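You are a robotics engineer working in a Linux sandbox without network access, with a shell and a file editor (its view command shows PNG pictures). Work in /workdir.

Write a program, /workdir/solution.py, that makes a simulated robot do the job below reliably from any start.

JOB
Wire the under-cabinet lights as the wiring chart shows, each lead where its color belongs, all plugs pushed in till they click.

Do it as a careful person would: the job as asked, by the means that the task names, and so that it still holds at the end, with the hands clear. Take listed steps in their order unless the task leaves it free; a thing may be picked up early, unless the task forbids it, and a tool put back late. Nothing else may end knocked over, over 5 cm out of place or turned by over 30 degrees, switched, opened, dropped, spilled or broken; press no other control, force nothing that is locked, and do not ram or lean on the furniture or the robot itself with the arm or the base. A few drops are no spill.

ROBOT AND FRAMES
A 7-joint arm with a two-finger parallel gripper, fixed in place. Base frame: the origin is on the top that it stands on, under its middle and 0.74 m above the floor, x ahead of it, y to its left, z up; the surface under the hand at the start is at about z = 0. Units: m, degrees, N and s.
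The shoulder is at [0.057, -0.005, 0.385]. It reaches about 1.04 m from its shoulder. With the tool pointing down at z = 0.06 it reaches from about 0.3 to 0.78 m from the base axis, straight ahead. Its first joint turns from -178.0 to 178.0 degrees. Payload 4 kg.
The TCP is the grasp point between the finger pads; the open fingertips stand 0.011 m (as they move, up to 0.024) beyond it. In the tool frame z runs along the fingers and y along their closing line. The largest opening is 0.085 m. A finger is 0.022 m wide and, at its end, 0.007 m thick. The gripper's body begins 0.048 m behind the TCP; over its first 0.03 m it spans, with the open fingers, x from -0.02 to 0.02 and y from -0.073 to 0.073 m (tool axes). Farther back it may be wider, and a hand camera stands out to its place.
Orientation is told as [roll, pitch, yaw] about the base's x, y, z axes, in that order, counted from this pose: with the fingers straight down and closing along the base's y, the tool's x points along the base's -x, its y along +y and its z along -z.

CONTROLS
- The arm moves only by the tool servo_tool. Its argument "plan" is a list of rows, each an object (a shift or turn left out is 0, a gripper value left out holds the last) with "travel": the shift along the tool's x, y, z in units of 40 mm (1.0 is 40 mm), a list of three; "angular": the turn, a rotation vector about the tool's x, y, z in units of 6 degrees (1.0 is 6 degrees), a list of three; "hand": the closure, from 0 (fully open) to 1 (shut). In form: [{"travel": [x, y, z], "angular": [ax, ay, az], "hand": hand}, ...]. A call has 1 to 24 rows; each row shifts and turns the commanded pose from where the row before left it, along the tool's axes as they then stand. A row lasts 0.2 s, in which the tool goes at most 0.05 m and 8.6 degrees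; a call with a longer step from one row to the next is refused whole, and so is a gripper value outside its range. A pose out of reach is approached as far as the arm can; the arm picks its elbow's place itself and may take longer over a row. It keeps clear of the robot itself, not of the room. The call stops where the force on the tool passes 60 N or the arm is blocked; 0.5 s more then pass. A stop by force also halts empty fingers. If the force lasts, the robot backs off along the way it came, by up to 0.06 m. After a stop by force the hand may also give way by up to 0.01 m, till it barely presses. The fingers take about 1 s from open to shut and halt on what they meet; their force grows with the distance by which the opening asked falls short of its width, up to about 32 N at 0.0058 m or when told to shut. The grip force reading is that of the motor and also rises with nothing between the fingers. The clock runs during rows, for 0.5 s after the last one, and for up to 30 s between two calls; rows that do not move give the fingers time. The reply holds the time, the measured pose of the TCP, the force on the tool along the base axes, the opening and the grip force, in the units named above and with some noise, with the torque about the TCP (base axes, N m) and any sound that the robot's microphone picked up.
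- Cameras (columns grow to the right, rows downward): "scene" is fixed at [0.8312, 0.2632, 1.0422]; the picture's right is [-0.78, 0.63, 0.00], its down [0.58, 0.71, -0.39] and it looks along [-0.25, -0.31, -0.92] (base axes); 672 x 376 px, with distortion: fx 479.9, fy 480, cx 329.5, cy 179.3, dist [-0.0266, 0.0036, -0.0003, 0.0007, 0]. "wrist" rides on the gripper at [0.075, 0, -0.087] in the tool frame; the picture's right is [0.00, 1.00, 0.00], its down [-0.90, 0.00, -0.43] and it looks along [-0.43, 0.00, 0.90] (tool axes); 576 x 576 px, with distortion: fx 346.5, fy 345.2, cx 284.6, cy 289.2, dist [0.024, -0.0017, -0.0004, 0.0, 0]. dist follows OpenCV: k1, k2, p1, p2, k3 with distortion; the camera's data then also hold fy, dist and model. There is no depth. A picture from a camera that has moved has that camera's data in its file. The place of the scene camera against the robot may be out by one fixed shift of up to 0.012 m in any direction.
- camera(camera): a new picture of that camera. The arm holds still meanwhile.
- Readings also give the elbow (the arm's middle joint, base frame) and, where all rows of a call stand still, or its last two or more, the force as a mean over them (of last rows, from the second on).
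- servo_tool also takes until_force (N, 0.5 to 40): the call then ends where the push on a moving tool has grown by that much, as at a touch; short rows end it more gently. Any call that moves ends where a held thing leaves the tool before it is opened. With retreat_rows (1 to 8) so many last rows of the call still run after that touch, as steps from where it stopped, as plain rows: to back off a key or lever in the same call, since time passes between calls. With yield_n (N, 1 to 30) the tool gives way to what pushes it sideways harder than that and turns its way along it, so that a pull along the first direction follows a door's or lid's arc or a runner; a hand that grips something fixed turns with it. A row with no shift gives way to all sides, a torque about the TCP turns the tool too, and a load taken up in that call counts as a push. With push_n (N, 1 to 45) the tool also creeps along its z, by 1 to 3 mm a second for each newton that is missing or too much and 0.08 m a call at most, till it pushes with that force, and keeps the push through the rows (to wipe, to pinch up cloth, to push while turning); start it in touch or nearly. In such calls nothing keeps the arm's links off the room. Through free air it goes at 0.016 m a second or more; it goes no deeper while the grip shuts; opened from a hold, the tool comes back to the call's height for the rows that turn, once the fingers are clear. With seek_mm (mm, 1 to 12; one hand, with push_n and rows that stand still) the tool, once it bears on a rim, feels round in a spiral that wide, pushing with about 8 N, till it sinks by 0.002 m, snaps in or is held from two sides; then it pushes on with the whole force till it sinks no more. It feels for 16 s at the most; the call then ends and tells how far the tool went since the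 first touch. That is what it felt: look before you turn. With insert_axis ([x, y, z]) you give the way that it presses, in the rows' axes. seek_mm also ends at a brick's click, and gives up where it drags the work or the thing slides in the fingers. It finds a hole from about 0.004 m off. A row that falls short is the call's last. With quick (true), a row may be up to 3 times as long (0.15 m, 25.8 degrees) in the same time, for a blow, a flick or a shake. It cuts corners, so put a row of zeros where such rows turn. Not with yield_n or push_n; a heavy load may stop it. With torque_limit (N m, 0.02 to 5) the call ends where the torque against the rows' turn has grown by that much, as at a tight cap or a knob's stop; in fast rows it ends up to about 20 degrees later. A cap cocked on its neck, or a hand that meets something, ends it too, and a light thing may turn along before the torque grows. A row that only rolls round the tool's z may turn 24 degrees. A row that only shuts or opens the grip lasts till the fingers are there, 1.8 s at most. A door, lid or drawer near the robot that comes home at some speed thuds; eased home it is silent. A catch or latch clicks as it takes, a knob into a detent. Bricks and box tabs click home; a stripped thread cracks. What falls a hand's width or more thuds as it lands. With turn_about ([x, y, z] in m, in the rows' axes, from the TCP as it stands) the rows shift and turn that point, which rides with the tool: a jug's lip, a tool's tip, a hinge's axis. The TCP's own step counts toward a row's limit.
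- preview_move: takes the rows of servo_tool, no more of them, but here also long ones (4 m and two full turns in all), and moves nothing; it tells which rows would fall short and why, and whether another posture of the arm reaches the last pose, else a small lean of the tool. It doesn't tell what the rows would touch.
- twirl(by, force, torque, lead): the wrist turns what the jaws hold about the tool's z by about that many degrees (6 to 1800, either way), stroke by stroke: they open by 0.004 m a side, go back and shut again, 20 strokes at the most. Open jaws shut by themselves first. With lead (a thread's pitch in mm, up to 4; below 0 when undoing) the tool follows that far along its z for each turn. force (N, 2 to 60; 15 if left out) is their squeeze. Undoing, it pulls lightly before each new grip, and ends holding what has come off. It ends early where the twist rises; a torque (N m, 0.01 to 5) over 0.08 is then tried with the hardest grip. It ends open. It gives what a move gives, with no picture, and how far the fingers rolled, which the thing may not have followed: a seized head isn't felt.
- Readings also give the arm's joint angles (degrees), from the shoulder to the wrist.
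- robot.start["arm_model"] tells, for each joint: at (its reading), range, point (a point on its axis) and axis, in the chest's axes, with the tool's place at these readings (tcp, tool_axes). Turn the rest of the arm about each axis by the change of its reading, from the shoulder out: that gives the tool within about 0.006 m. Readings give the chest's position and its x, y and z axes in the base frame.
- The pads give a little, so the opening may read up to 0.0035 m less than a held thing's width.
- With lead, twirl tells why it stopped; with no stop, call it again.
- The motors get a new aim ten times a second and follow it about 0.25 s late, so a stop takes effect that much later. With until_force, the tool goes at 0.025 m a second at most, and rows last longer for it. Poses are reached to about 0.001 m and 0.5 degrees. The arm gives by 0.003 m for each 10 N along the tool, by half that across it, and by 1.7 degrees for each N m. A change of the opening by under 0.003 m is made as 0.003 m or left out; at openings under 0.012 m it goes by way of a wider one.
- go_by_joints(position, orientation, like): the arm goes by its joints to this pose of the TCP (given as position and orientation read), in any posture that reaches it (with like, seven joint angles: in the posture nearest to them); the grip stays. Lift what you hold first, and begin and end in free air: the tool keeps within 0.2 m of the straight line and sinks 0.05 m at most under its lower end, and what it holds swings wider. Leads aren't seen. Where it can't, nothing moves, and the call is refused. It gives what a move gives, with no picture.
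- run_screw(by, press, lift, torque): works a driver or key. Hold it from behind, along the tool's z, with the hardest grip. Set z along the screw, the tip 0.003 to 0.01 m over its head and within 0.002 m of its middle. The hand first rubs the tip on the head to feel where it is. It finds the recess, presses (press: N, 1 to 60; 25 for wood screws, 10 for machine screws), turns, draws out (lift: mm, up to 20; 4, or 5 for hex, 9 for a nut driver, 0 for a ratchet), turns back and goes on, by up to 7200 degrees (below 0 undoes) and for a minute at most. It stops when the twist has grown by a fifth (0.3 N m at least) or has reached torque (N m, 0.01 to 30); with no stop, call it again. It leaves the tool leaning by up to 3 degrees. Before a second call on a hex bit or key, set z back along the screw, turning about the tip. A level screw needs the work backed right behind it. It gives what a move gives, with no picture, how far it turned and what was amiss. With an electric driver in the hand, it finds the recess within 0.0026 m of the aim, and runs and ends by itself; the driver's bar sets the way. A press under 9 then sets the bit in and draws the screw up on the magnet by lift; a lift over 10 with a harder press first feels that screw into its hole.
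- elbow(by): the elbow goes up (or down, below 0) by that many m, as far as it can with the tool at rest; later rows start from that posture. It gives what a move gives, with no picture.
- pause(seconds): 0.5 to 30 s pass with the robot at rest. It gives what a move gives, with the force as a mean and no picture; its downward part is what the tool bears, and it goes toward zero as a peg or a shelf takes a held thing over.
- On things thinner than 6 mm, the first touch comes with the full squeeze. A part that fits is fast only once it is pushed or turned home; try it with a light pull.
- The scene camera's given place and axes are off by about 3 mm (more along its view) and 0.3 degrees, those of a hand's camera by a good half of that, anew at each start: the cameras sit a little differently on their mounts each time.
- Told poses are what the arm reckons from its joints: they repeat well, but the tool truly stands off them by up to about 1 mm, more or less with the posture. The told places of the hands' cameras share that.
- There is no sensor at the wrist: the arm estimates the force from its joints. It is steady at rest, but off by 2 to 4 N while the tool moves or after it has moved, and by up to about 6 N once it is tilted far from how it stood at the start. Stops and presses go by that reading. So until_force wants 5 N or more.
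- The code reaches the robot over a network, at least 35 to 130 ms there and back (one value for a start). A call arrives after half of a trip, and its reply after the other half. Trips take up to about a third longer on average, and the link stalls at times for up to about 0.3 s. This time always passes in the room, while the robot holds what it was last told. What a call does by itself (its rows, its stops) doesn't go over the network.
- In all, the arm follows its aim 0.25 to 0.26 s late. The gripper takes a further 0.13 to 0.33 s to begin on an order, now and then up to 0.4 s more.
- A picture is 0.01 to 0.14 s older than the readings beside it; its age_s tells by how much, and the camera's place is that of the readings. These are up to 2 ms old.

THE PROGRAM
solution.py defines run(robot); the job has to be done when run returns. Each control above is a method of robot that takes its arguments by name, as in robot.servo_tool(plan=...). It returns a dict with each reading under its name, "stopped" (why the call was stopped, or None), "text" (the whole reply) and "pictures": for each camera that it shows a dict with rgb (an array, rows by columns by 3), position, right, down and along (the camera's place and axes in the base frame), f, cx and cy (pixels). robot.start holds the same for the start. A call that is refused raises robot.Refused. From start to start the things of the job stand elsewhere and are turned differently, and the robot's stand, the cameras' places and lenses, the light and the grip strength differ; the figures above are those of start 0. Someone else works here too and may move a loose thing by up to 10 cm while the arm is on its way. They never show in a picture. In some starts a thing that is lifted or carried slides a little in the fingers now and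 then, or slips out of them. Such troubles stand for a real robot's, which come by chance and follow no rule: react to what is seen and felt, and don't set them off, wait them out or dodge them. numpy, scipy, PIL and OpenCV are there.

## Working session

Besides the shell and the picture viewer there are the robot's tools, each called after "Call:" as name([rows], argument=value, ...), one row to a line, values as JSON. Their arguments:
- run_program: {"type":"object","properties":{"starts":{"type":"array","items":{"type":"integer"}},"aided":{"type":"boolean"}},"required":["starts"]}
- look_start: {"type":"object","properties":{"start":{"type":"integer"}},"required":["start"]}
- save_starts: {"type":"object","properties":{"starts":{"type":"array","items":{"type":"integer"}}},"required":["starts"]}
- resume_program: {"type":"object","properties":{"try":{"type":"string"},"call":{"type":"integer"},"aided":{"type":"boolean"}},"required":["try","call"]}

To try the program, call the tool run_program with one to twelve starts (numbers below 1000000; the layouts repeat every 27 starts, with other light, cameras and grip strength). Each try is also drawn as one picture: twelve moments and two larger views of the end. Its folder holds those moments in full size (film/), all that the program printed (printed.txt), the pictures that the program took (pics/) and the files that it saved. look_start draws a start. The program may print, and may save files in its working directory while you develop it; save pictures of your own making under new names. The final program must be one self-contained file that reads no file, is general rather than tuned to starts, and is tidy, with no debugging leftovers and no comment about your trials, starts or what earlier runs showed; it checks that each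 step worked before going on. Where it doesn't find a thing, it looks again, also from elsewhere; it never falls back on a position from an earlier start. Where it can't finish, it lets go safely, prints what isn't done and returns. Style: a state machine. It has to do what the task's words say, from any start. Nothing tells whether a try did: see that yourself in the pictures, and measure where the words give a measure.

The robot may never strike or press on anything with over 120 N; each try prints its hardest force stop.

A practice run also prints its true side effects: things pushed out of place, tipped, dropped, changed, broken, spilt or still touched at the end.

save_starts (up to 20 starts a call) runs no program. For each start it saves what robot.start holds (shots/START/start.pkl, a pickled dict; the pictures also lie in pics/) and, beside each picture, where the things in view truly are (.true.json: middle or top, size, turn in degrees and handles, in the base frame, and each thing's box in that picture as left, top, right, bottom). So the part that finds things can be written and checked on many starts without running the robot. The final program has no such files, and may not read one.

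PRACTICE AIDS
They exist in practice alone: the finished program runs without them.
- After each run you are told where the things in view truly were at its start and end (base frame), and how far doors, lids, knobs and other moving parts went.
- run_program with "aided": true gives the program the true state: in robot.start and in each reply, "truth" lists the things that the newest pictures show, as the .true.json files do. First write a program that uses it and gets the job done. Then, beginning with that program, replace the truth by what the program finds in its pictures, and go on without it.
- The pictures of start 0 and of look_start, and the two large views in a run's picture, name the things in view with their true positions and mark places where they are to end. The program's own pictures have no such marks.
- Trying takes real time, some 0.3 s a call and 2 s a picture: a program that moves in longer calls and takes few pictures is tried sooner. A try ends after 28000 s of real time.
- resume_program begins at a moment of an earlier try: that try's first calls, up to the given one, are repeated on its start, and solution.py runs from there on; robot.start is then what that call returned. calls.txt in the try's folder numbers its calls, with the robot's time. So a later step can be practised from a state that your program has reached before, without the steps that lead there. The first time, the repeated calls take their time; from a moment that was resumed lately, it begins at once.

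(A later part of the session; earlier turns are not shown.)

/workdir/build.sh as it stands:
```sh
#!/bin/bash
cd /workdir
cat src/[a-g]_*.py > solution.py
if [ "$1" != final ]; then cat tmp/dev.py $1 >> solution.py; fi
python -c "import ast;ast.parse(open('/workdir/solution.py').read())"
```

```bash
cd /workdir && cat src/e_arm.py src/f_plan.py
```

```text
# ---------------------------------------------------------------- the arm

def attitude(yaw, lean=0.0, roll=0.0):
    """Tool axes with the camera behind a pin that heads along `yaw`.

    `lean` tips the fingers toward the pin's heading, `roll` turns them about it.
    """
    return turn("z", yaw) @ turn("x", roll) @ turn("y", -lean) @ DOWNWARD


def swing_and_twist(axes):
    """Splits tool axes into a tilt from straight down and a turn about the vertical."""
    normal = np.cross(-UP, axes[:, 2])
    size = np.linalg.norm(normal)
    swing = normal / max(size, 1e-9) * np.arctan2(size, -axes[2, 2])
    return swing, heading(-(Rotation.from_rotvec(-swing).as_matrix() @ axes)[:, 0])


class Blocked(Exception):
    """A move did not get where it was meant to."""


class Arm:
    """Moves the tool.  A pose is a position and a matrix whose columns are the tool's axes."""

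    def __init__(self, robot):
        self.robot = robot
        self.reading = robot.start
        model = robot.start["arm_model"]
        self.shoulder = np.add(robot.start["chest position"], model["point"][0][:2] + [model["point"][1][2]])
        self.hand_length = np.linalg.norm(np.subtract(model["tcp"], model["point"][5]))
        self.aim = self.pose              # the pose that the tool was last sent to
        self.heard = ""

    @property
    def pose(self):
        axes = Rotation.from_euler("xyz", self.reading["orientation"], degrees=True).as_matrix()
        return np.array(self.reading["position"], float), axes @ DOWNWARD

    @property
    def opening(self):
        return self.reading["opening"]

    @property
    def winding(self):
        last_joint = self.reading["joint angles"][6]
        return last_joint + wrap(self.winding_at(*self.aim) - last_joint)

    def wrist(self, position, axes):
        return position - self.hand_length * axes[:, 2] - self.shoulder

    def shortfall(self, position, axes):
        """How far the wrist lies beyond its reach (above 0) or inside it (below 0)."""
        distance = np.linalg.norm(self.wrist(position, axes))
        return distance - np.clip(distance, *WRIST_REACH)

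    def strain(self, points):
        """How far points on the table lie outside the ring where an upright hand works at ease."""
        distance = np.linalg.norm(points + (self.hand_length + FINGER_REACH) * UP - self.shoulder, axis=-1)
        return np.abs(distance - np.clip(distance, WRIST_REACH[0] + 0.03, WRIST_REACH[1] - 0.03))

    def winding_at(self, position, axes):
        """The last joint's angle that a pose needs with the elbow upright."""
        return wrap(swing_and_twist(axes)[1] - heading(self.wrist(position, axes)) - 180.0)

    def within_reach(self, position, axes, pivot):
        """The pose tilted about `pivot` just enough for the wrist to get there."""
        for _ in range(60):
            miss = self.shortfall(position, axes)
            if abs(miss) < 1e-4:
                break
            hinge = unit(np.cross(self.wrist(position, axes), UP))
            tilt = Rotation.from_rotvec(hinge * np.clip(miss / 0.4, -0.03, 0.03)).as_matrix()
            position, axes = pivot + tilt @ (position - pivot), tilt @ axes
        return position, axes

    def course(self, start, goal, sweep, step):
        """Poses along a straight line, over which the last joint turns by about `sweep`."""
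        (p0, a0), (p1, a1) = start, goal
        (s0, t0), (s1, t1) = swing_and_twist(a0), swing_and_twist(a1)
        sweep += wrap(heading(self.wrist(p1, a1)) - heading(self.wrist(p0, a0)))
        twist = sweep + wrap(t1 - t0 - sweep)
        angle = np.hypot(twist, np.degrees(np.linalg.norm(s1 - s0)))
        count = int(np.ceil(max(np.linalg.norm(p1 - p0) / step, angle / 7.0, 1.0)))
        return [(p0 + share * (p1 - p0),
                 Rotation.from_rotvec(s0 + share * (s1 - s0)).as_matrix() @ attitude(t0 + share * twist))
                for share in np.arange(1, count + 1) / count]

    def rows(self, poses):
        rows, (position, axes) = [], self.aim
        for goal, goal_axes in poses:
            spin = Rotation.from_matrix(axes.T @ goal_axes).as_rotvec()
            parts = int(np.ceil(max(np.degrees(np.linalg.norm(spin)) / 8.4, 1.0)))
            shift = (goal - position) / parts
            for _ in range(parts):
                rows.append({"travel": (axes.T @ shift / 0.04).tolist(),
                             "angular": (np.degrees(spin) / parts / 6.0).tolist()})
                axes = axes @ Rotation.from_rotvec(spin / parts).as_matrix()
            position = goal
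        return rows

    def servo(self, rows, **options):
        self.reading = self.robot.servo_tool(plan=rows, **options)
        self.heard += str(self.reading.get("heard", ""))
        if self.reading["stopped"]:
            self.aim = self.pose
        return self.reading["stopped"]

    def follow(self, path, opening=None):
        rows = self.rows(path) + [STILL]
        if opening is not None:
            rows[0]["hand"] = 1.0 - opening / FULL_OPENING
        for first in range(0, len(rows), 24):
            if self.servo(rows[first:first + 24]):
                raise Blocked(self.reading["stopped"])
        self.aim = path[-1]

    def miss(self, goal):
        """How far the tool is from a pose, a degree counting as two millimetres."""
        position, axes = self.pose
        angle = np.degrees(Rotation.from_matrix(axes.T @ goal[1]).magnitude())
        return max(np.linalg.norm(position - goal[0]), 0.002 * angle)

    def move(self, *poses, winding=None, opening=None, step=0.035):
        """Goes through the poses, tilting where reach needs it; raises Blocked if it ends elsewhere.

        The last joint ends near `winding` (if not given, near where it is).
        """
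        path, start, wound = [], self.aim, self.winding
        for pose in poses:
            near = wound if winding is None or np.allclose(pose[1], start[1]) else winding
            sweep = near + wrap(self.winding_at(*pose) - near) - wound
            path += [self.within_reach(p, a, p) for p, a in self.course(start, pose, sweep, step)]
            start, wound = pose, wound + sweep
        self.follow(path, opening)
        for _ in range(2):
            if self.miss(path[-1]) > 0.002:
                self.aim = self.pose
                self.follow(self.course(self.aim, path[-1], 0.0, 0.005))
        if self.miss(path[-1]) > 0.008:
            self.aim = self.pose
            raise Blocked("the arm fell short")

    def shift(self, offset, **options):
        self.move((self.aim[0] + offset, self.aim[1]), **options)

    def feel(self, offset, force):
        """Shifts slowly until the push has grown by `force`, then eases off.  Tells whether it touched."""
        position, axes = self.aim
        step = max(0.002, np.linalg.norm(offset) / 20)
        path = self.course(self.aim, (position + offset, axes), 0.0, step)
        if self.servo(self.rows(path), until_force=force):
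            return True
        self.aim = path[-1]
        held_back = (self.aim[0] - self.pose[0]) @ unit(offset)
        if held_back > 0.003:
            self.follow([(self.aim[0] - held_back * unit(offset), axes)])
        return held_back > 0.003

    def grip(self, opening):
        self.servo([{"hand": 1.0 - opening / FULL_OPENING}])

    def picture(self, camera="wrist"):
        return self.robot.camera(camera=camera)["pictures"][camera]

    def viewpoint(self, target, distance, yaw, slant, off_axis=20.0):
        """The pose from which the camera sees `target`, `slant` off the vertical."""
        axes = attitude(yaw, slant + off_axis - CAMERA_TILT)
        sight = direction(yaw, slant - 90.0)
        return self.within_reach(target - distance * sight - axes @ CAMERA_SEAT, axes, target)

    def travel(self, pose, opening=None, clear=0.1):
        """Goes to a pose with an empty hand, above everything on the board."""
        (start, axes), goal = self.aim, pose[0]
        poses = [pose]
        if np.linalg.norm((goal - start)[:2]) > 0.02 or not np.allclose(axes, pose[1], atol=0.2):
            if start[2] < clear:
                poses.insert(0, (np.r_[start[:2], clear], axes))
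            if goal[2] < clear:
                poses.insert(-1, (np.r_[goal[:2], clear], pose[1]))
        self.move(*poses, winding=self.winding_at(*pose), opening=opening)


# ---------------------------------------------------------------- grasps and tows

@dataclass
class Hold:
    """How a plug sits in the fingers: its centre in tool axes, and the lean that levels it."""
    centre: np.ndarray
    lean: float

    @staticmethod
    def of(plug, pose):
        position, axes = pose
        axis = plug.axis @ axes
        return Hold((plug.centre - position) @ axes * [1, 0, 1], heading([-axis[0], axis[2]]))

    @property
    def depth(self):
        """How far the fingertips reach past the plug's centre."""
        return FINGER_REACH - self.centre[2]

    def plug(self, colour, pose):
        position, axes = pose
        return Plug(colour, position + axes @ self.centre, axes @ direction(180.0, self.lean))

    def pose(self, centre, yaw, roll=0.0):
        axes = attitude(yaw, self.lean, roll)
        return centre - axes @ self.centre, axes


@dataclass
class Grasp:
    """Where the fingers come down, and how far open.  Shut fingers press instead of gripping."""
    pose: tuple
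    opening: float
    cost: float


@functools.cache
def hand_points(opening):
    """Points on the outline of both fingers, in tool axes."""
    points = []
    for back in np.arange(0.0, FINGER_PROFILE[-1, 0], 0.004):
        width, thickness = (np.interp(back, FINGER_PROFILE[:, 0], FINGER_PROFILE[:, k]) for k in (1, 2))
        points += [(x, side * (opening / 2 + y), FINGER_REACH - back)
                   for x in (-width, 0.0, width) for y in (0.0, thickness / 2, thickness) for side in (-1, 1)]
    return np.array(points)


def board_gap(board, pose, opening):
    """How far the fingers stay from the board and its units."""
    points = board.to_local(pose[0] + hand_points(opening) @ pose[1].T)[:, None]
    return np.maximum(SOLIDS[:, 0::2] - points, points - SOLIDS[:, 1::2]).max(2).min()


def lowest(pose, opening):
    return pose[0][2] + (hand_points(opening) @ pose[1][2]).min()


def crowding(looks, board, pose, inner, opening, levels):
    """The share of the fingers' room that leads take up in all looks, at the worst of some heights."""
    position, axes = pose
    room = position + np.array([(x, side * y, FINGER_REACH) for x in np.linspace(-0.012, 0.012, 9)
                                for y in np.arange(inner, opening / 2 + 0.0085, 0.0015)
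                                for side in (-1, 1)]) @ axes.T
    worst = 0.0
    for level in levels:
        points = room + axes[:, 2] * (board.z + level - room[:, 2:]) / axes[2, 2]
        taken = np.fmin.reduce([look.read(look.clutter, points) for look in looks])
        worst = max(worst, np.mean(taken > 0.6))
    return worst


def seating_pose(arm, board, socket, hold):
    """The tool's pose with the held plug home in a socket, and the roll that its reach needs."""
    home = board.socket(socket) + BODY_LENGTH / 2 * board.out
    for roll in sorted(range(-35, 36, 5), key=abs):
        position, axes = hold.pose(home, board.inward_yaw, roll)
        if (all(arm.shortfall(position + n * board.out, axes) == 0 for n in (0.0, 0.03))
                and board_gap(board, (position, axes), RELEASE_OPENING) > 0.001):
            return (position, axes), roll
    return None, 0.0


def plan_grasp(arm, board, looks, plug, socket):
    """The best way to take a plug so that it can go into a socket, or None."""
    rise = np.degrees(np.arcsin(plug.axis[2]))
    options = sorted(
        ((lean / 22) ** 2 + (roll / 12) ** 2 + 0.8 * (floor > 0.002) + 0.4 * (opening < 0.025),
         lean, roll, floor, opening)
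        for lean in (0, 7, -7, 14, -14, 21) for roll in (0, 8, -8)
        for floor in (0.0015, 0.0048) for opening in (0.025, 0.019))
    best = None
    for cost, lean, roll, floor, opening in options:
        if best and cost >= best.cost:
            break
        axes = attitude(plug.yaw, lean + rise, roll)
        position = plug.centre - axes @ [-0.0015, 0.0, FINGER_REACH - 0.006]
        position += axes[:, 2] * max(0.0, board.z + floor - lowest((position, axes), opening)) / axes[2, 2]
        pose, hold = (position, axes), Hold.of(plug, (position, axes))
        if (hold.depth < 0.0005 or board_gap(board, pose, opening) < 0.001
                or any(arm.shortfall(position + z * UP, axes) for z in (0.0, 0.02))):
            continue
        seated, seated_roll = seating_pose(arm, board, socket, hold)
        levels = (0.003,) * (floor < 0.004) + (0.012, 0.022, 0.032) * (len(looks) > 1)
        crowd = crowding(looks, board, pose, BODY_WIDTH / 2 + 0.0035, opening, levels)
        cost += (seated_roll / 30) ** 2 + 20.0 * crowd
        if seated and crowd < 0.08 and (best is None or cost < best.cost):
            best = Grasp(pose, opening, cost)
    return best


def plan_cable_grasp(arm, survey, end):
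    """The best place to pinch a plug's cable or, close to the board, to press on it; or None."""
    board, course, options = survey.board, end.course, []
    for index in range(4, min(len(course) - 8, 42)):
        point = course[index]
        yaw = heading(course[index - 2] - course[index + 2])
        ways = [(yaw, PINCH_OPENING, point), (yaw + 180.0, PINCH_OPENING, point)]
        ways += [(board.inward_yaw, 0.0, point + n * board.out) for n in (0.0, 0.004, 0.007)]
        for yaw, opening, tips in ways:
            axes = attitude(yaw)
            position, axes = arm.within_reach(tips - FINGER_REACH * axes[:, 2], axes, tips)
            tilt = np.degrees(np.arccos(min(1.0, -axes[2, 2])))
            position = position + UP * (board.z + (0.0 if opening else CABLE_WIDTH) - lowest((position, axes), opening))
            if tilt > (10.0 if opening else 4.0) or board_gap(board, (position, axes), opening) < 0.001:
                continue
            under = tips + patch(range(-12, 13, 4), range(-15, 16, 3) if opening else (-7, 0, 7)) @ axes.T
            cost = (0.05 * index + 0.05 * tilt + abs(arm.winding_at(position, axes)) / 600
                    + 8.0 * np.mean(survey.room(end, under) < 0.002)
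                    + (0.0 if opening else 0.7 + 60.0 * np.linalg.norm(tips - point)))
            options.append(Grasp((position, axes), opening, cost))
    return min(options, key=lambda grasp: grasp.cost, default=None)


def start_winding(arm, board, socket, centres, sweep):
    """The last joint's angle at a plug from which turning it by `sweep` brings it to its socket."""
    home = board.socket(socket)
    offsets = centres - arm.shoulder
    bearings = np.degrees(np.arctan2(offsets[..., 1], offsets[..., 0]))
    return arm.winding_at(home, attitude(board.inward_yaw)) - sweep + wrap(heading(home - arm.shoulder) - bearings)


def plan_spot(arm, survey, end, socket, sweep, pivot, along, spins):
    """The shift and the spin of the `pivot`, `along` the cable, after which its plug lies best."""
    board, plug = survey.board, end.plug
    u, n = (grid.ravel() for grid in np.meshgrid(np.arange(-0.46, 0.41, 0.0125), np.arange(0.065, 0.30, 0.0125)))
    centres = board.to_base(np.c_[u, n, np.full(len(u), BODY_WIDTH / 2)])
    common = (2.0 * np.linalg.norm(centres - board.socket(socket), axis=1)
              + 50.0 * np.clip(0.035 - survey.room(end, centres), 0, None) + 100.0 * arm.strain(centres))
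    best = []
    for spin in spins:
        goals = centres - turn("z", spin) @ (plug.centre - pivot)
        shifts = (goals - pivot) * [1, 1, 0]
        length = np.linalg.norm(shifts, axis=1)
        pushing = np.clip(shifts @ unit(plug.tail - pivot), 0, None) * np.clip(along / 0.06 - 0.5, 0, 1)
        winding = start_winding(arm, board, socket, centres, sweep - spin)
        cost = (common + 4.0 * length + 30.0 * np.clip(0.04 - length, 0, None) + 25.0 * pushing + abs(spin) / 150
                + 100.0 * arm.strain(goals) + 0.03 * np.clip(np.abs(winding) - 155.0, 0, None))
        if end.anchor:
            span = np.linalg.norm(goals - survey.seated[end.anchor].tail, axis=1)
            slack = max(0.8 * (CABLE_LENGTH - along), np.linalg.norm(pivot - survey.seated[end.anchor].tail))
            cost += 1e3 * np.clip(span - slack, 0, None)
        best.append((cost.min(), spin, tuple(shifts[cost.argmin()])))
    _, spin, shift = min(best)
    return np.array(shift), spin


def loop_course(board, first, second):
    """About where a lead lies once it joins two sockets."""
    u0, u1 = SOCKETS[first], SOCKETS[second]
    angles = np.linspace(0.0, np.pi, 30)
    depth = 0.19 - 0.3 * abs(u1 - u0)
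    return board.to_base(np.c_[(u0 + u1) / 2 + (u1 - u0) / 2 * np.cos(angles),
                               depth * np.sqrt(np.abs(np.sin(angles))), 0 * angles])
```

```bash
cd /workdir && cat src/g_job.py tmp/dev.py tmp/lg.sh tmp/lib.py
```

```text
# ---------------------------------------------------------------- the job

class Wiring:
    """The state machine.  Each state is a method that returns the next one."""

    MOST_TRIES = 10                       # for one socket
    MOST_MISHAPS = 8                      # blocked or refused moves, in all

    def __init__(self, robot):
        self.robot = robot
        self.arm = Arm(robot)
        self.board, self.mount = None, np.zeros(6)
        self.searches = 0                 # for the board
        self.seated = {}                  # socket: the plug that clicked into it
        self.tries = Counter()            # socket: times that it was chosen
        self.tows = Counter()             # socket: times that a plug was moved for it
        self.mishaps = 0
        self.survey, self.wide = None, False
        self.unmoved = []                 # where the plugs lay before a lead's first end was taken
        self.end = self.socket = self.sweep = self.grasp = self.hold = None
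        self.pushes = 0                   # of the plug in the fingers

    def run(self):
        state = self.find_board
        while state:
            try:
                state = state()
            except (Blocked, self.robot.Refused):
                self.mishaps += 1
                if state == self.finish:
                    break
                state = self.recover if self.mishaps <= self.MOST_MISHAPS else self.finish
        for colour, first, second in CHART:
            if first not in self.seated or second not in self.seated:
                print(f"Not done: the {colour} lead from {first} to {second}.")

    # -------- helpers

    def look(self, pose=None, opening=None):
        if pose is not None:
            self.arm.travel(pose, opening)
        return Look(self.arm.picture(), self.mount, self.board)

    def look_down(self, u, n, distance, off_axis):
        board = self.board
        return self.look(self.arm.viewpoint(board.to_base([u, n, 0.0]), distance, board.inward_yaw, 0.0, off_axis))

    def from_near_end(self, places):
        """Places along the board, beginning on the hand's side."""
        return places if self.board.to_local(self.arm.aim[0])[0] < 0 else places[::-1]

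    def home(self, socket, colour):
        return Plug(colour, self.board.socket(socket) + BODY_LENGTH / 2 * self.board.out, -self.board.out)

    def holds_plug(self):
        return 0.0105 < self.arm.opening < 0.0155

    def let_go(self, opening):
        self.arm.grip(opening)
        self.hold = None
        self.arm.shift(-0.04 * self.arm.aim[1][:, 2])

    # -------- finding the board

    def find_board(self):
        """Looks for the board with the scene camera, then with the hand's from all round."""
        arm, self.searches = self.arm, self.searches + 1
        if self.searches == 1:
            picture = self.robot.start["pictures"]["scene"]
        elif self.searches - 2 < len(SEARCH_BEARINGS):
            bearing = SEARCH_BEARINGS[self.searches - 2]
            arm.travel((0.45 * direction(bearing) + 0.5 * UP, attitude(bearing + 180.0, 10.0)), clear=0.5)
            picture = arm.picture("scene" if self.searches == 2 else "wrist")
        else:
            return self.finish
        self.board, score = search_board(View(picture))
        if score < 0.6:
            return self.find_board
        board = self.board
        looks = [self.look_down(u, 0.11, 0.46, 20.0) for u in self.from_near_end((-0.19, 0.19))]
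        self.board, score = refine_board(looks, (board.x, board.y, board.yaw))
        return self.calibrate if score > 0.7 else self.find_board

    def calibrate(self):
        """Measures the board's pose and the camera's seat on the sockets' holes."""
        arm, board, pictures = self.arm, self.board, []
        for u, swing, slant, distance in self.from_near_end(HOLE_VIEWS):
            pose = arm.viewpoint(board.to_base([u, 0, SOCKET_Z]), distance, board.inward_yaw + swing, slant, 8.0)
            pictures.append(self.look(pose).picture)
        for reach in (0.008, 0.014, 0.020):
            fitted, mount, _ = fit_sockets(pictures, board, np.zeros(6), reach)
            fitted, mount, agreeing = fit_sockets(pictures, fitted, mount, 0.003)
            if len(agreeing) >= 14 and len(set(agreeing)) >= 8:
                self.board, self.mount = fitted, mount
                return self.take_survey
        return self.find_board

    # -------- choosing a plug

    def take_survey(self):
        places = WIDE_SURVEY if self.wide else SURVEY
        looks = [self.look_down(u, n, 0.45, 15.0) for u, n in self.from_near_end(places)]
        self.survey = Survey(looks, self.board, self.seated)
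        return self.choose

    def choose(self):
        """Picks the loose end of a lead that is half plugged in, else the first end of the next."""
        board, survey = self.board, self.survey
        due = [link for link in CHART if not set(link[1:]) <= set(self.seated)]
        live = [link for link in due if max(self.tries[socket] for socket in link[1:]) < self.MOST_TRIES]
        begun = [link for link in live if set(link[1:]) & set(self.seated)]
        if not live:
            return self.check
        ends = []
        for colour in {link[0] for link in begun or live}:
            anchors = [s for link in due if link[0] == colour for s in link[1:] if s in self.seated]
            ends += survey.ends(colour, anchors, self.unmoved)
        options = []
        for (colour, first, second), end in itertools.product(begun or live, ends):
            if begun and end.anchor in (first, second):
                socket = second if end.anchor == first else first
                options.append((0.0, end, socket, (180.0 if socket == second else -180.0) - end.bend))
            elif not begun and end.anchor is None and end.plug.colour == colour:
                socket = second if (end.plug.centre - end.course[-1]) @ board.along > 0 else first
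                others = [other.plug.centre for other in ends if other is not end]
                cost = self.first_end_cost(end, socket, loop_course(board, first, second), others)
                options.append((cost, end, socket, wrap(board.inward_yaw - end.plug.yaw)))
        _, end, socket, sweep = min(options, key=lambda option: option[0], default=(None,) * 4)
        if not self.wide and (end is None or end.plug.score == 0.0):
            self.wide = True
            return self.take_survey
        if end is None:
            return self.check
        self.end, self.socket, self.sweep, self.wide = end, socket, sweep, False
        self.tries[socket] += 1
        if not begun:
            self.unmoved = [other.plug.centre for other in ends]
        awkward = abs(start_winding(self.arm, board, socket, end.plug.centre, sweep)) > 178.0
        doubtful = end.anchor and not end.sure
        if (end.plug.score == 0.0 or self.arm.strain(end.plug.centre) > 0.17
                or (awkward or doubtful) and self.tows[socket] < 3):
            return self.tow
        return self.inspect

    def first_end_cost(self, end, socket, loop, others):
        """Leads near the board go first, by an end that is easy to take and near its socket."""
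        board, plug = self.board, end.plug
        grasp = plan_grasp(self.arm, board, [self.survey.nearest(plug.centre)], plug, socket)
        way = board.socket(socket) - plug.centre
        covered = sum(np.linalg.norm(loop - other, axis=1).min() < 0.025 for other in others
                      if np.linalg.norm(other - end.course[-1]) > 0.03)
        return (8.0 * min(board.to_local(end.course[[0, -1]])[:, 1]) + (0.2 * grasp.cost if grasp else 0.8)
                + 1.5 * abs(way @ board.along) + 2.5 * max(0.0, -way @ plug.axis)
                + 0.3 * covered + 1.0 * (not end.sure) + 0.2 * self.tries[socket])

    def inspect(self):
        """Measures the chosen plug from close by and plans the grasp."""
        arm, board, plug = self.arm, self.board, self.end.plug
        side = plug.axes[:, 1] * np.sign(plug.axes[:, 1] @ board.out)
        above = arm.viewpoint(plug.centre, 0.19, plug.yaw, 15.0, 10.5)
        aside = arm.within_reach(above[0] + 0.085 * side, above[1], plug.centre)
        looks = [self.look(aside, RELEASE_OPENING), self.look(above)]
        plug = locate_plug(looks, board, plug)
        if plug is None:
            return self.take_survey if self.tries[self.socket] % 2 else self.tow
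        self.end.plug = plug
        self.grasp = plan_grasp(arm, board, looks, plug, self.socket)
        return self.take if self.grasp else self.tow

    # -------- moving a lead out of a bad place

    def tow(self):
        """Pulls a plug by its cable to where it lies free and within easy reach."""
        arm, end = self.arm, self.end
        self.tows[self.socket] += 1
        self.unmoved = []
        grasp = self.grasp = plan_cable_grasp(arm, self.survey, end)
        if grasp is None:
            return self.take_survey
        position, axes = grasp.pose
        pivot = position + FINGER_REACH * axes[:, 2]
        along = Trace.STEP * np.linalg.norm(end.course - pivot, axis=1).argmin()
        winding = arm.winding_at(position, axes)
        spins = [spin for spin in (-60, -30, 0, 30, 60)
                 if spin == 0 or grasp.opening and along < 0.06 and abs(winding + spin) < 160]
        shift, spin = plan_spot(arm, self.survey, end, self.socket, self.sweep, pivot, along, spins)
        arm.travel((position + 0.02 * UP, axes), grasp.opening)
        arm.feel(-0.024 * UP, 6.0)
        if lowest(arm.pose, grasp.opening) - self.board.z < 0.009:
            if grasp.opening:
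                self.pull_cable(pivot, shift, spin)
            else:
                arm.shift(-0.002 * UP)
                arm.shift(shift * min(1.0, 0.06 / np.linalg.norm(shift)), step=0.006)
        arm.shift(0.05 * UP)
        return self.take_survey

    def pull_cable(self, pivot, shift, spin):
        arm = self.arm
        arm.shift(0.0007 * UP)
        arm.grip(0.0)
        if 0.0015 < arm.opening < 0.010:
            position, axes = arm.aim
            goal, goal_axes = pivot + shift + turn("z", spin) @ (position - pivot), turn("z", spin) @ axes
            goal, goal_axes = arm.within_reach(goal, attitude(swing_and_twist(goal_axes)[1]), pivot + shift)
            goal = goal + UP * (self.board.z + 0.005 - lowest((goal, goal_axes), PINCH_OPENING))
            arm.move((position + 0.004 * UP, axes), (position + 0.3 * shift + 0.012 * UP, axes),
                     (goal + 0.008 * UP, goal_axes), (goal, goal_axes), step=0.012)
        arm.grip(PINCH_OPENING)

    def put_down(self):
        """Lays the held plug on a free spot, to take it afresh."""
        arm, board = self.arm, self.board
        end = End(self.hold.plug(self.end.plug.colour, arm.aim), self.end.course, self.end.anchor)
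        shift, _ = plan_spot(arm, self.survey, end, self.socket, 0.0, end.plug.centre, 0.0, (0,))
        position, axes = arm.aim
        arm.move((position + 0.02 * board.out, axes), (position + shift, axes), step=0.015)
        arm.feel(UP * (board.z + 0.003 - lowest(arm.aim, RELEASE_OPENING)), 6.0)
        self.let_go(RELEASE_OPENING)
        return self.take_survey

    # -------- plugging in

    def take(self):
        """Grips the plug, and checks that it is the plug that the fingers hold."""
        arm, (position, axes) = self.arm, self.grasp.pose
        arm.move((position - 0.05 * axes[:, 2], axes), (position - 0.018 * axes[:, 2], axes),
                 opening=self.grasp.opening)
        arm.feel(0.018 * axes[:, 2], 8.0)
        self.hold, self.pushes = Hold.of(self.end.plug, arm.pose), 0
        if self.hold.depth > -0.001:
            arm.grip(0.0)
            if self.holds_plug():
                self.hold = Hold.of(self.end.plug, arm.pose)
                return self.carry
        self.let_go(self.grasp.opening)
        return self.take_survey if self.tries[self.socket] % 2 else self.tow

    def carry(self):
        """Brings the plug before its socket."""
        arm, board = self.arm, self.board
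        seated, _ = seating_pose(arm, board, self.socket, self.hold)
        position, axes = seated or self.hold.pose(board.socket(self.socket) + 0.02 * board.out, board.inward_yaw)
        start, start_axes = arm.aim
        before = position + 0.03 * board.out
        toward = self.seated[self.end.anchor].tail if self.end.anchor else self.end.course[20]
        lifted = start + 0.05 * UP + 0.015 * unit((toward - start) * [1, 1, 0])
        lifted += board.out * max(0.0, 0.05 - board.to_local(lifted)[1])
        arm.move((lifted, start_axes), (before + 0.015 * board.out + 0.03 * UP, axes), (before, axes),
                 winding=arm.winding_at(position, axes), step=0.02)
        return self.align

    def align(self):
        """Looks how the plug sits in the fingers now, and aims its pin at the hole."""
        arm, board, colour = self.arm, self.board, self.end.plug.colour
        if not self.holds_plug():
            self.let_go(RELEASE_OPENING)
            return self.take_survey
        expected = self.hold.plug(colour, arm.pose)
        seen = self.seen = fit_plug([self.look()], expected, (0.0015, 0.0007, 0.004, 3.0, 6.0), held=True)
        self.slip = (seen.place(patch((23,), (0,))) - expected.place(patch((23,), (0,))))[0] @ expected.axes
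        if np.linalg.norm(self.slip) > 0.002:
            self.hold = Hold.of(seen, arm.pose)
        seated, _ = seating_pose(arm, board, self.socket, self.hold)
        if seen.score < 0.5 or seated is None or self.hold.depth < -0.003:
            return self.put_down
        arm.move((seated[0] + (PIN_LENGTHS[colour] + 0.005) * board.out, seated[1]), step=0.004)
        return self.insert

    def insert(self):
        """Pushes the plug in until it clicks; the second time it feels for the hole."""
        arm, board, colour = self.arm, self.board, self.end.plug.colour
        arm.heard, self.pushes = "", self.pushes + 1
        ready = arm.aim
        if self.pushes > 1:
            arm.feel(-0.015 * board.out, 6.0)
            arm.servo([STILL] * 2, push_n=20.0, seek_mm=5.0, insert_axis=(-board.out @ arm.aim[1]).tolist())
            arm.aim = arm.pose
        if "snap" not in arm.heard:
            arm.feel(-(PIN_LENGTHS[colour] + 0.03) * board.out, 25.0 if self.pushes == 1 else 32.0)
        if "snap" in arm.heard:
            self.seated[self.socket] = self.home(self.socket, colour)
            self.let_go(RELEASE_OPENING)
            return self.take_survey
        arm.shift(board.out * ((ready[0] - arm.aim[0]) @ board.out + 0.012), step=0.005)
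        return self.align if self.pushes < 2 else self.put_down

    # -------- ending

    def check(self):
        """Looks at every plug in its socket; one that has come out is due again."""
        board = self.board
        looks = [self.look_down(u, 0.04, 0.24, 12.0) for u in self.from_near_end(CHECK_VIEWS)]
        out = []
        self.report = []
        for socket, plug in self.seated.items():
            look = min(looks, key=lambda look: np.linalg.norm(plug.centre - look.origin))
            seen = fit_plug([look], plug, (0.004, 0.001, 0.0005, 3.0, 1.0))
            self.report.append((round(seen.score, 2), round((seen.centre - plug.centre) @ board.out * 1000, 1)))
        return self.finish

    def recover(self):
        """After a blocked move: lets go, lifts the hand and looks afresh."""
        arm = self.arm
        arm.aim = arm.pose
        arm.grip(RELEASE_OPENING)
        self.hold = None
        arm.shift(0.08 * UP)
        return self.take_survey if self.survey else self.find_board

    def finish(self):
        arm = self.arm
        arm.aim = arm.pose
        arm.grip(RELEASE_OPENING)
        if arm.aim[0][2] < 0.25:
            arm.shift(UP * (0.25 - arm.aim[0][2]))


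def run(robot):
    Wiring(robot).run()


# ======== DEV HARNESS
import pickle, time, traceback
np.set_printoptions(precision=4,suppress=True,linewidth=200)
_LOG=[]; _PICS=[]
def log(*a): _LOG.append(' '.join(str(x) for x in a))
class _Proxy:
    def __init__(s,r): s._r=r; s.start=r.start; s.Refused=r.Refused; s.n=0
    def __getattr__(s,k):
        f=getattr(s._r,k)
        def g(**kw):
            s.n+=1; r=f(**kw)
            if k=='camera':
                _PICS.append(r['pictures'][kw['camera']]); log('    pic',len(_PICS)-1,'call',s.n,list(r) if len(_PICS)==1 else '')
            else:
                log('    call',s.n,k,len(kw.get('plan',[])),{a:b for a,b in kw.items() if a!='plan'},'t',r['t'],'pos',r['position'],'F',r['wrist_force'],'op',r['opening'],'j7',r['joint angles'][6],r.get('heard',''),(r['stopped'] or '')[:150])
            return r
        return g
def _desc(w):
    o=''
    if w.end is not None:
        p=w.end.plug; o+=f' {p.colour} {np.round(w.board.to_local(p.centre)*1000,1)} yaw {wrap(p.yaw-w.board.yaw):.0f} rise {np.degrees(np.arcsin(p.axis[2])):.0f} sc {p.score*100:.0f} -> {w.socket}'
    return o
def _plain(v):
    if isinstance(v,dict): return {k:_plain(x) for k,x in v.items()}
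    if hasattr(v,'__dataclass_fields__'): return {k:_plain(x) for k,x in vars(v).items() if k!='room'}
    return v
def _wrap(name):
    f=getattr(Wiring,name)
    def g(self):
        t=time.process_time(); log('>',name)
        try: r=f(self)
        except (Blocked,self.robot.Refused) as e: log('!',name,repr(e)[:200]); raise
        o=''
        if name=='calibrate': o=f'{np.round(self.mount*1000,1)}'
        if name in('choose','inspect'): o=_desc(self)
        if name=='choose' and self.end: o+=f' sweep {self.sweep:.0f} sure {self.end.sure}'
        if name in('inspect','tow') and self.grasp: o+=f' cost {self.grasp.cost:.2f} op {self.grasp.opening*1000:.0f} low {lowest(self.grasp.pose,self.grasp.opening)*1000:.1f} at {np.round(self.board.to_local(self.grasp.pose[0])[:2]*1000)}'
        if name in('take','align') and self.hold: o=f'{np.round(self.hold.centre*1000,1)} {self.hold.lean:.1f} op {self.arm.opening*1000:.1f}'
        if name=='align' and hasattr(self,'slip'): o+=f' slip {np.round(self.slip*1000,1)} sc {self.seen.score*100:.0f}'
        if name=='check': o=str([(float(a),float(b)) for a,b in getattr(self,'report',[])])
        nxt=getattr(r,'__name__',None); _FLOW.append(name+'>'+str(nxt))
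        log('<',name,o,'=>',nxt,f'cpu {time.process_time()-t:.1f}')
        _STATES.append((name,self.robot.n,len(_PICS),pickle.dumps({k:_plain(v) for k,v in vars(self).items() if k in('board','mount','seated','end','socket','hold','grasp','sweep','unmoved','seen')})))
        return r
    g.__name__=name; setattr(Wiring,name,g)
_FLOW=[]
_STATES=[]
for _n in 'find_board calibrate take_survey choose inspect take carry align insert correct release free_plug rake tow put_down check finish recover give_up reseat'.split():
    if hasattr(Wiring,_n): _wrap(_n)
def run(robot):
    w=Wiring(_Proxy(robot))
    try: (globals().get('experiment') or Wiring.run)(w)
    except Exception: log(traceback.format_exc()); print(traceback.format_exc()[-600:])
    print('seated',len(w.seated),'calls',w.robot.n,'t',w.arm.reading['t'],'mishaps',w.mishaps,{k:v for k,v in Counter(_FLOW).items() if k not in 'find_board>calibrate calibrate>take_survey take_survey>choose choose>inspect inspect>take take>carry carry>align align>insert insert>take_survey choose>check check>finish finish>None tow>take_survey'.split()})
    open('log.txt','w').write('\n'.join(_LOG)+'\n')
    pickle.dump(dict(pics=_PICS,states=_STATES),open('dev.pkl','wb'))
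#!/bin/bash
# state-level log
for d in "$@"; do echo "== $d"; grep -E "^< |^[A-Za-z<].*(Error|Blocked)|^!" /workdir/runs/$d/log.txt | grep -vE "^< (take_survey|release|find_board|carry)" | sed -E 's/np.float64//g; s/ cpu [0-9.]+//; s/([0-9]\.[0-9])[0-9]{2,}/\1/g; s/ +/ /g' | cut -c1-170; done
import pickle,time,json,glob,sys,os
exec(''.join(open(f).read() for f in sorted(glob.glob('/workdir/src/[a-f]_*.py'))))
np.set_printoptions(precision=4,suppress=True,linewidth=200)
def data(s):
    D=pickle.load(open(f'/workdir/data/{s}.pkl','rb')); D['B']=Board(*D['board']); return D
def rect(view,board,ur,nr,z,res):
    u,n=np.meshgrid(np.arange(ur[0],ur[1],res),np.arange(nr[0],nr[1],res))
    return view.sample(view.rgb,board.to_base(np.dstack([u,n,0*u+z])))
def save(ims,cols,name='tmp/a.png'):
    ims=list(ims); h=max(i.shape[0] for i in ims); w=max(i.shape[1] for i in ims)
    ims=[cv2.copyMakeBorder(np.ascontiguousarray(i),0,h-i.shape[0],0,w-i.shape[1],0) for i in ims]
    while len(ims)%cols: ims.append(ims[0]*0)
    cv2.imwrite('/workdir/'+name,np.vstack([np.hstack(ims[i:i+cols]) for i in range(0,len(ims),cols)])[...,::-1])
ALL=sorted(int(os.path.basename(f)[:-4]) for f in glob.glob('/workdir/data/*.pkl'))
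class Run:
    def __init__(s,name):
        s.dir=glob.glob(f'/workdir/runs/*{name}')[-1]
        D=pickle.load(open(s.dir+'/dev.pkl','rb')); s.pics=D['pics']
        s.states=[(a,b,c,pickle.loads(d)) for a,b,c,d in D['states']]
        st=[x for x in s.states if x[0]=='calibrate'] or s.states
        s.B=Board(**st[-1][3]['board']); s.mount=st[-1][3]['mount']
    def look(s,i): return Look(s.pics[i],s.mount,s.B)
def overlay(look,plug,zoom=5,half=40,cover=False):
    c=np.round(look.project(plug.centre)).astype(int); 
    im=look.rgb if not cover else np.repeat((look.cover[plug.colour]*255).astype(np.uint8)[...,None],3,2)
    im=cv2.getRectSubPix(np.ascontiguousarray(im),(2*half+1,2*half+1),(float(c[0]),float(c[1])))
    im=cv2.resize(im,None,fx=zoom,fy=zoom,interpolation=cv2.INTER_CUBIC)
    for part in (BODY,BOOT,rod((0.013,0.00275),(0.013+PIN_LENGTHS[plug.colour],0.00275))):
        p=((look.project(plug.place(part))-c+half+0.5)*zoom-0.5)
        cv2.polylines(im,[cv2.convexHull((p*8).astype(np.int32))],True,(0,255,0),1,cv2.LINE_AA,3)
    return im
def tool_pose(look):
    """approximate tool pose from the told camera"""
    p=look.picture; r,d,a=(np.array(p[k]) for k in('right','down','along'))
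    t=np.radians(CAMERA_TILT); A=np.array([-np.cos(t)*d-np.sin(t)*a,r,-np.sin(t)*d+np.cos(t)*a]).T
    return np.array(p['position'])-A@CAMERA_SEAT,A
```

```bash
cd /workdir && ./build.sh
```

```text
(no output)
```

Call:
run_program(starts=[0,3,4])

```text
start 0: the program ran to its end; ended at 791 s after 425 calls; force stops 0; side effects: none; picture: runs/018_start0/film.png
truly, at the start (base frame, m): black lead middle [0.592, -0.154, 0.003]; black plug middle [0.715, -0.265, 0.007], turned -156.0 degrees; black plug middle [0.468, -0.042, 0.007], turned -163.0 degrees; blue lead middle [0.651, -0.14, 0.003]; blue plug middle [0.778, -0.252, 0.007], turned -171.0 degrees; blue plug middle [0.525, -0.028, 0.007], turned -180.0 degrees; red lead middle [0.769, -0.143, 0.003]; red plug middle [0.873, -0.274, 0.007], turned -172.0 degrees; red plug middle [0.666, -0.012, 0.007], turned -161.0 degrees; yellow lead middle [0.319, 0.12, 0.003]; yellow plug middle [0.454, 0.023, 0.007], turned 78.0 degrees; yellow plug middle [0.184, 0.218, 0.007], turned 73.0 degrees; yellow lead middle [0.447, 0.236, 0.003]; yellow plug middle [0.573, 0.127, 0.007], turned 73.0 degrees; yellow plug middle [0.32, 0.344, 0.007], turned 69.0 degrees; yellow lead middle [0.402, 0.193, 0.003]
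truly, at the end (base frame, m): black lead middle [0.697, -0.171, 0.015]; black plug middle [0.692, -0.284, 0.032], turned -49.0 degrees; black plug middle [0.596, -0.188, 0.031], turned 71.0 degrees; blue lead middle [0.699, -0.137, 0.014]; blue plug middle [0.641, -0.236, 0.032], turned -83.0 degrees; blue plug middle [0.627, -0.166, 0.008], turned -132.0 degrees; red lead middle [0.536, -0.013, 0.017]; red plug middle [0.54, -0.132, 0.033], turned 28.0 degrees; red plug middle [0.427, -0.019, 0.031], turned 54.0 degrees; yellow lead middle [0.394, 0.134, 0.016]; yellow plug middle [0.37, 0.038, 0.032], turned -106.0 degrees; yellow plug middle [0.285, 0.123, 0.032], turned -3.0 degrees; yellow lead middle [0.509, 0.02, 0.017]; yellow plug middle [0.483, -0.075, 0.032], turned -72.0 degrees; yellow plug middle [0.398, 0.009, 0.032], turned 52.0 degrees; yellow lead middle [0.338, 0.18, 0.018]
seated 12 calls 425 t 791.2 mishaps 0 {'insert>align': 14, 'align>put_down': 5, 'put_down>take_survey': 6, 'insert>put_down': 1, 'inspect>tow': 1}

start 3: the program ran to its end; ended at 128 s after 78 calls; force stops 0; side effects: none; picture: runs/018_start3/film.png
truly, at the start (base frame, m): black lead middle [0.569, -0.108, 0.003]; black plug middle [0.701, -0.21, 0.007], turned -151.0 degrees; black plug middle [0.437, -0.006, 0.007], turned -159.0 degrees; blue lead middle [0.624, -0.196, 0.003]; blue plug middle [0.752, -0.307, 0.007], turned -172.0 degrees; blue plug middle [0.496, -0.085, 0.007], turned 179.0 degrees; red lead middle [0.682, -0.002, 0.003]; red plug middle [0.756, -0.151, 0.007], turned 176.0 degrees; red plug middle [0.607, 0.147, 0.007], turned -173.0 degrees; yellow lead middle [0.27, 0.214, 0.004]; yellow plug middle [0.396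, 0.112, 0.007], turned -162.0 degrees; yellow lead middle [0.263, 0.224, 0.003]; yellow plug middle [0.332, 0.074, 0.007], turned 66.0 degrees; yellow lead middle [0.415, 0.29, 0.003]; yellow plug middle [0.488, 0.14, 0.007], turned 48.0 degrees; yellow plug middle [0.342, 0.44, 0.007], turned 45.0 degrees
truly, at the end (base frame, m): black lead middle [0.569, -0.108, 0.003]; black plug middle [0.701, -0.21, 0.007], turned -151.0 degrees; black plug middle [0.437, -0.006, 0.007], turned -159.0 degrees; blue lead middle [0.624, -0.196, 0.003]; blue plug middle [0.752, -0.307, 0.007], turned -172.0 degrees; blue plug middle [0.496, -0.085, 0.007], turned 179.0 degrees; red lead middle [0.682, -0.002, 0.003]; red plug middle [0.756, -0.151, 0.007], turned 176.0 degrees; red plug middle [0.607, 0.147, 0.007], turned -173.0 degrees; yellow lead middle [0.27, 0.212, 0.004]; yellow plug middle [0.399, 0.11, 0.007], turned 132.0 degrees; yellow plug middle [0.125, 0.295, 0.007], turned -123.0 degrees; yellow lead middle [0.294, 0.238, 0.003]; yellow plug middle [0.329, 0.084, 0.007], turned 170.0 degrees; yellow plug middle [0.181, 0.333, 0.007], turned 94.0 degrees; yellow lead middle [0.415, 0.29, 0.003]
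Not done: the black lead from driver OUT to dimmer IN.
Not done: the blue lead from sensor OUT to dimmer SENSOR.
Not done: the red lead from dimmer OUT to splitter IN.
Not done: the yellow lead from puck 1 to splitter 1.
Not done: the yellow lead from splitter 2 to puck 2.
Not done: the yellow lead from splitter 3 to puck 3.
seated 0 calls 78 t 128.1 mishaps 9 {'insert>align': 1, 'insert>put_down': 1, 'put_down>take_survey': 1}

start 4: the program ran to its end; ended at 1172 s after 592 calls; force stops 0; side effects: none; picture: runs/018_start4/film.png
truly, at the start (base frame, m): black lead middle [0.696, -0.225, 0.003]; black plug middle [0.805, -0.352, 0.007], turned -163.0 degrees; black plug middle [0.588, -0.098, 0.007], turned -170.0 degrees; blue lead middle [0.684, -0.136, 0.003]; blue plug middle [0.806, -0.253, 0.007], turned -173.0 degrees; blue plug middle [0.563, -0.018, 0.007], turned 178.0 degrees; red lead middle [0.735, -0.037, 0.003]; red plug middle [0.857, -0.151, 0.007], turned -163.0 degrees; red plug middle [0.613, 0.076, 0.007], turned -152.0 degrees; yellow lead middle [0.328, 0.141, 0.003]; yellow plug middle [0.455, 0.035, 0.007], turned 76.0 degrees; yellow plug middle [0.21, 0.255, 0.007], turned 106.0 degrees; yellow lead middle [0.381, 0.063, 0.004]; yellow plug middle [0.48, -0.07, 0.007], turned 63.0 degrees; yellow plug middle [0.309, 0.21, 0.007], turned 108.0 degrees; yellow lead middle [0.406, 0.242, 0.003]
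truly, at the end (base frame, m): black lead middle [0.702, -0.174, 0.016]; black plug middle [0.692, -0.284, 0.032], turned -49.0 degrees; black plug middle [0.596, -0.188, 0.032], turned 104.0 degrees; blue lead middle [0.655, -0.126, 0.016]; blue plug middle [0.641, -0.236, 0.032], turned -62.0 degrees; blue plug middle [0.567, -0.161, 0.032], turned -22.0 degrees; red lead middle [0.536, -0.013, 0.019]; red plug middle [0.54, -0.132, 0.032], turned 38.0 degrees; red plug middle [0.427, -0.019, 0.032], turned 169.0 degrees; yellow lead middle [0.435, 0.104, 0.018]; yellow plug middle [0.37, 0.038, 0.032], turned 135.0 degrees; yellow plug middle [0.35, 0.07, 0.01], turned -68.0 degrees; yellow lead middle [0.417, 0.142, 0.019]; yellow plug middle [0.344, 0.068, 0.032], turned -177.0 degrees; yellow plug middle [0.325, 0.197, 0.007], turned 113.0 degrees; yellow lead middle [0.419, 0.258, 0.003]
seated 12 calls 592 t 1172.4 mishaps 0 {'choose>tow': 4, 'insert>align': 18, 'choose>take_survey': 3, 'take>take_survey': 1, 'insert>put_down': 7, 'put_down>take_survey': 7, 'inspect>tow': 1}
```

```bash
cd /workdir && tmp/lg.sh 018_start0 | head -70; tmp/lg.sh 018_start3
```

```text
== 018_start0
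< calibrate [ 0.8 -1.7 -1.2 0.8 5.3 -1.9] => take_survey
< choose black [-296.9 43.7 8. ] yaw -178 rise -0 sc 82 -> driver OUT sweep -92 sure True => inspect
< inspect black [-297.8 43.4 6.5] yaw -177 rise -0 sc 89 -> driver OUT cost 0.57 op 25 low 1.0 at [-293. 46.] => take
< take [-2.3 0. 23.8] 6.9 op 13.7 => carry
< align [-2.8 0. 24.2] 16.0 op 13.3 slip [ 0.2 0.4 -3.9] sc 89 => insert
< insert => align
< align [ 1.6 0. 12.4] -4.2 op 13.3 slip [-8.9 -2.9 17.9] sc 79 => put_down
< put_down => take_survey
< choose yellow [90.8 61.6 8. ] yaw -168 rise -0 sc 77 -> splitter 2 sweep -102 sure True => inspect
< inspect yellow [90.2 61.5 6.5] yaw -170 rise 0 sc 84 -> splitter 2 cost 0.00 op 25 low 1.0 at [92. 61.] => take
< take [-2.1 0. 19. ] -0.2 op 13.3 => carry
< align [-2.2 0. 20. ] 7.4 op 13.3 slip [-0.1 0.2 -4. ] sc 97 => insert
< insert => align
< align [-2.2 0. 20. ] 7.4 op 12.9 slip [ 0. 0.1 -0.6] sc 97 => insert
< insert => take_survey
< choose yellow [398.3 38. 8. ] yaw 39 rise -0 sc 84 -> puck 2 sweep 69 sure True => inspect
< inspect yellow [398.1 37.5 6.5] yaw 39 rise -0 sc 80 -> puck 2 cost 0.10 op 25 low 1.0 at [395. 40.] => take
< take [-1.5 0. 21.2] 6.9 op 12.9 => carry
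< align [-1.6 0. 21.7] 12.5 op 13.3 slip [ 0. 0.6 -2.7] sc 94 => insert
< insert => take_survey
< choose black [-283.6 131.9 8. ] yaw 142 rise -0 sc 78 -> driver OUT sweep -52 sure True => inspect
< inspect black [-284. 132.3 9. ] yaw 142 rise 2 sc 88 -> driver OUT cost 0.47 op 25 low 1.0 at [-281. 131.] => take
< take [-1.2 -0. 19.4] 0.0 op 13.3 => carry
< align [-1.7 -0. 19.6] 14.4 op 12.9 slip [-0.2 0.4 -6. ] sc 92 => insert
< insert => align
< align [7.4 0. 2.9] -16.1 op 12.9 slip [-16.2 -4.6 25.3] sc 80 => put_down
< put_down => take_survey
< choose black [-32.7 57.5 8. ] yaw 59 rise 0 sc 70 -> dimmer IN sweep 31 sure True => inspect
< inspect black [-34.5 56.4 6.5] yaw 62 rise -0 sc 82 -> dimmer IN cost 1.07 op 25 low 1.0 at [-36. 60.] => take
< take [-3.1 0. 23.1] 6.8 op 12.9 => carry
< align [-3.3 0. 23.1] 17.4 op 12.9 slip [-0.1 -0.1 -4.2] sc 94 => insert
< insert => align
< align [ 2.6 -0. 10.8] -5.2 op 12.9 slip [-11.1 -0.5 18.8] sc 89 => put_down
< put_down => take_survey
< choose yellow [413.6 149.7 8. ] yaw -1 rise -0 sc 82 -> puck 3 sweep 91 sure True => inspect
< inspect yellow [413.7 150.5 6.5] yaw -2 rise 0 sc 83 -> puck 3 cost 0.10 op 25 low 1.0 at [410. 150.] => take
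< take [-1.4 -0. 20.7] 7.1 op 12.9 => carry
< align [-1.3 0. 20.4] 14.8 op 13.3 slip [-0.4 -0.3 -2.7] sc 89 => insert
< insert => take_survey
< choose yellow [122.4 150.7 8. ] yaw 180 rise -0 sc 82 -> splitter 3 sweep -90 sure True => inspect
< inspect yellow [121.2 150.9 6.5] yaw -180 rise 0 sc 84 -> splitter 3 cost 0.00 op 25 low 1.0 at [123. 151.] => take
< take [-2.1 0. 18.3] -0.1 op 12.9 => carry
< align [-2.2 0. 19.6] 6.3 op 13.3 slip [-0.1 0.4 -3.9] sc 96 => insert
< insert => align
< align [-2.2 0. 19.6] 6.3 op 12.9 slip [ 0.1 -0.2 -0.3] sc 97 => insert
< insert => take_survey
< choose black [-139.5 115.9 8. ] yaw 90 rise -0 sc 68 -> dimmer IN sweep -0 sure True => inspect
< inspect black [-140. 117.4 6.5] yaw 91 rise 0 sc 76 -> dimmer IN cost 0.40 op 25 low 1.0 at [-140. 124.] => take
< take [-2.5 -0. 22. ] 13.7 op 13.3 => carry
< align [-2.7 -0. 21.7] 22.8 op 12.9 slip [-0.2 -0.7 -3.3] sc 91 => insert
< insert => align
< align [-3.5 -0. 19.4] -0.2 op 12.9 slip [-2. -1. 11.4] sc 91 => insert
< insert => put_down
< put_down => take_survey
< choose black [-119.5 74.2 8. ] yaw 86 rise -0 sc 73 -> dimmer IN sweep 4 sure True => inspect
< inspect black [-120.4 72.7 6.5] yaw 87 rise -0 sc 85 -> dimmer IN cost 0.00 op 25 low 1.0 at [-120. 74.] => take
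< take [-1.4 -0. 18.4] 0.3 op 13.3 => carry
< align [-2. -0. 18.1] 11.9 op 12.9 slip [ 0.2 0.4 -4.3] sc 94 => insert
< insert => align
< align [12.3 0. -5.5] -11.0 op 12.9 slip [-20.7 -0.3 29.1] sc 88 => put_down
< put_down => take_survey
< choose blue [ 0.3 72.1 8. ] yaw 9 rise 0 sc 80 -> dimmer SENSOR sweep 81 sure True => inspect
< inspect blue [-1.3 70.8 6.5] yaw 10 rise 0 sc 88 -> dimmer SENSOR cost 0.00 op 25 low 1.0 at [-3. 71.] => take
< take [-1.6 -0. 19.2] -0.0 op 12.9 => carry
< align [-1.8 0. 20.6] 6.2 op 13.3 slip [-0. 0.1 -3.9] sc 97 => insert
< insert => align
< align [-1.8 0. 20.6] 6.2 op 12.9 slip [ 0.1 0.2 -0.3] sc 97 => insert
< insert => take_survey
< choose blue [-346.2 88. 8. ] yaw -178 rise -0 sc 82 -> sensor OUT sweep -96 sure True => inspect
== 018_start3
< calibrate [-0.6 0.1 -0.8 0.6 -0.5 0.9] => take_survey
< choose yellow [426.8 110. 8. ] yaw -5 rise -0 sc 76 -> puck 3 sweep 95 sure True => inspect
< inspect yellow [429.9 111.6 6.5] yaw -10 rise 0 sc 81 -> puck 3 cost 0.00 op 25 low 1.6 at [428. 111.] => take
< take [-0.9 0. 19.2] -0.2 op 12.9 => carry
< align [-1.7 -0. 20.1] 4.5 op 13.1 slip [ 0.7 -0.1 -2.7] sc 96 => insert
< insert => align
< align [-2.1 0. 21.8] -8.8 op 12.9 slip [-0.1 0.5 3.6] sc 86 => insert
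< insert => put_down
< put_down => take_survey
! take_survey Blocked('the arm fell short')
! recover Blocked('the arm fell short')
! recover Blocked('the arm fell short')
! recover Blocked('the arm fell short')
! recover Blocked('the arm fell short')
! recover Blocked('the arm fell short')
! recover Blocked('the arm fell short')
! recover Blocked('the arm fell short')
! recover Blocked('the arm fell short')
< finish => None
```

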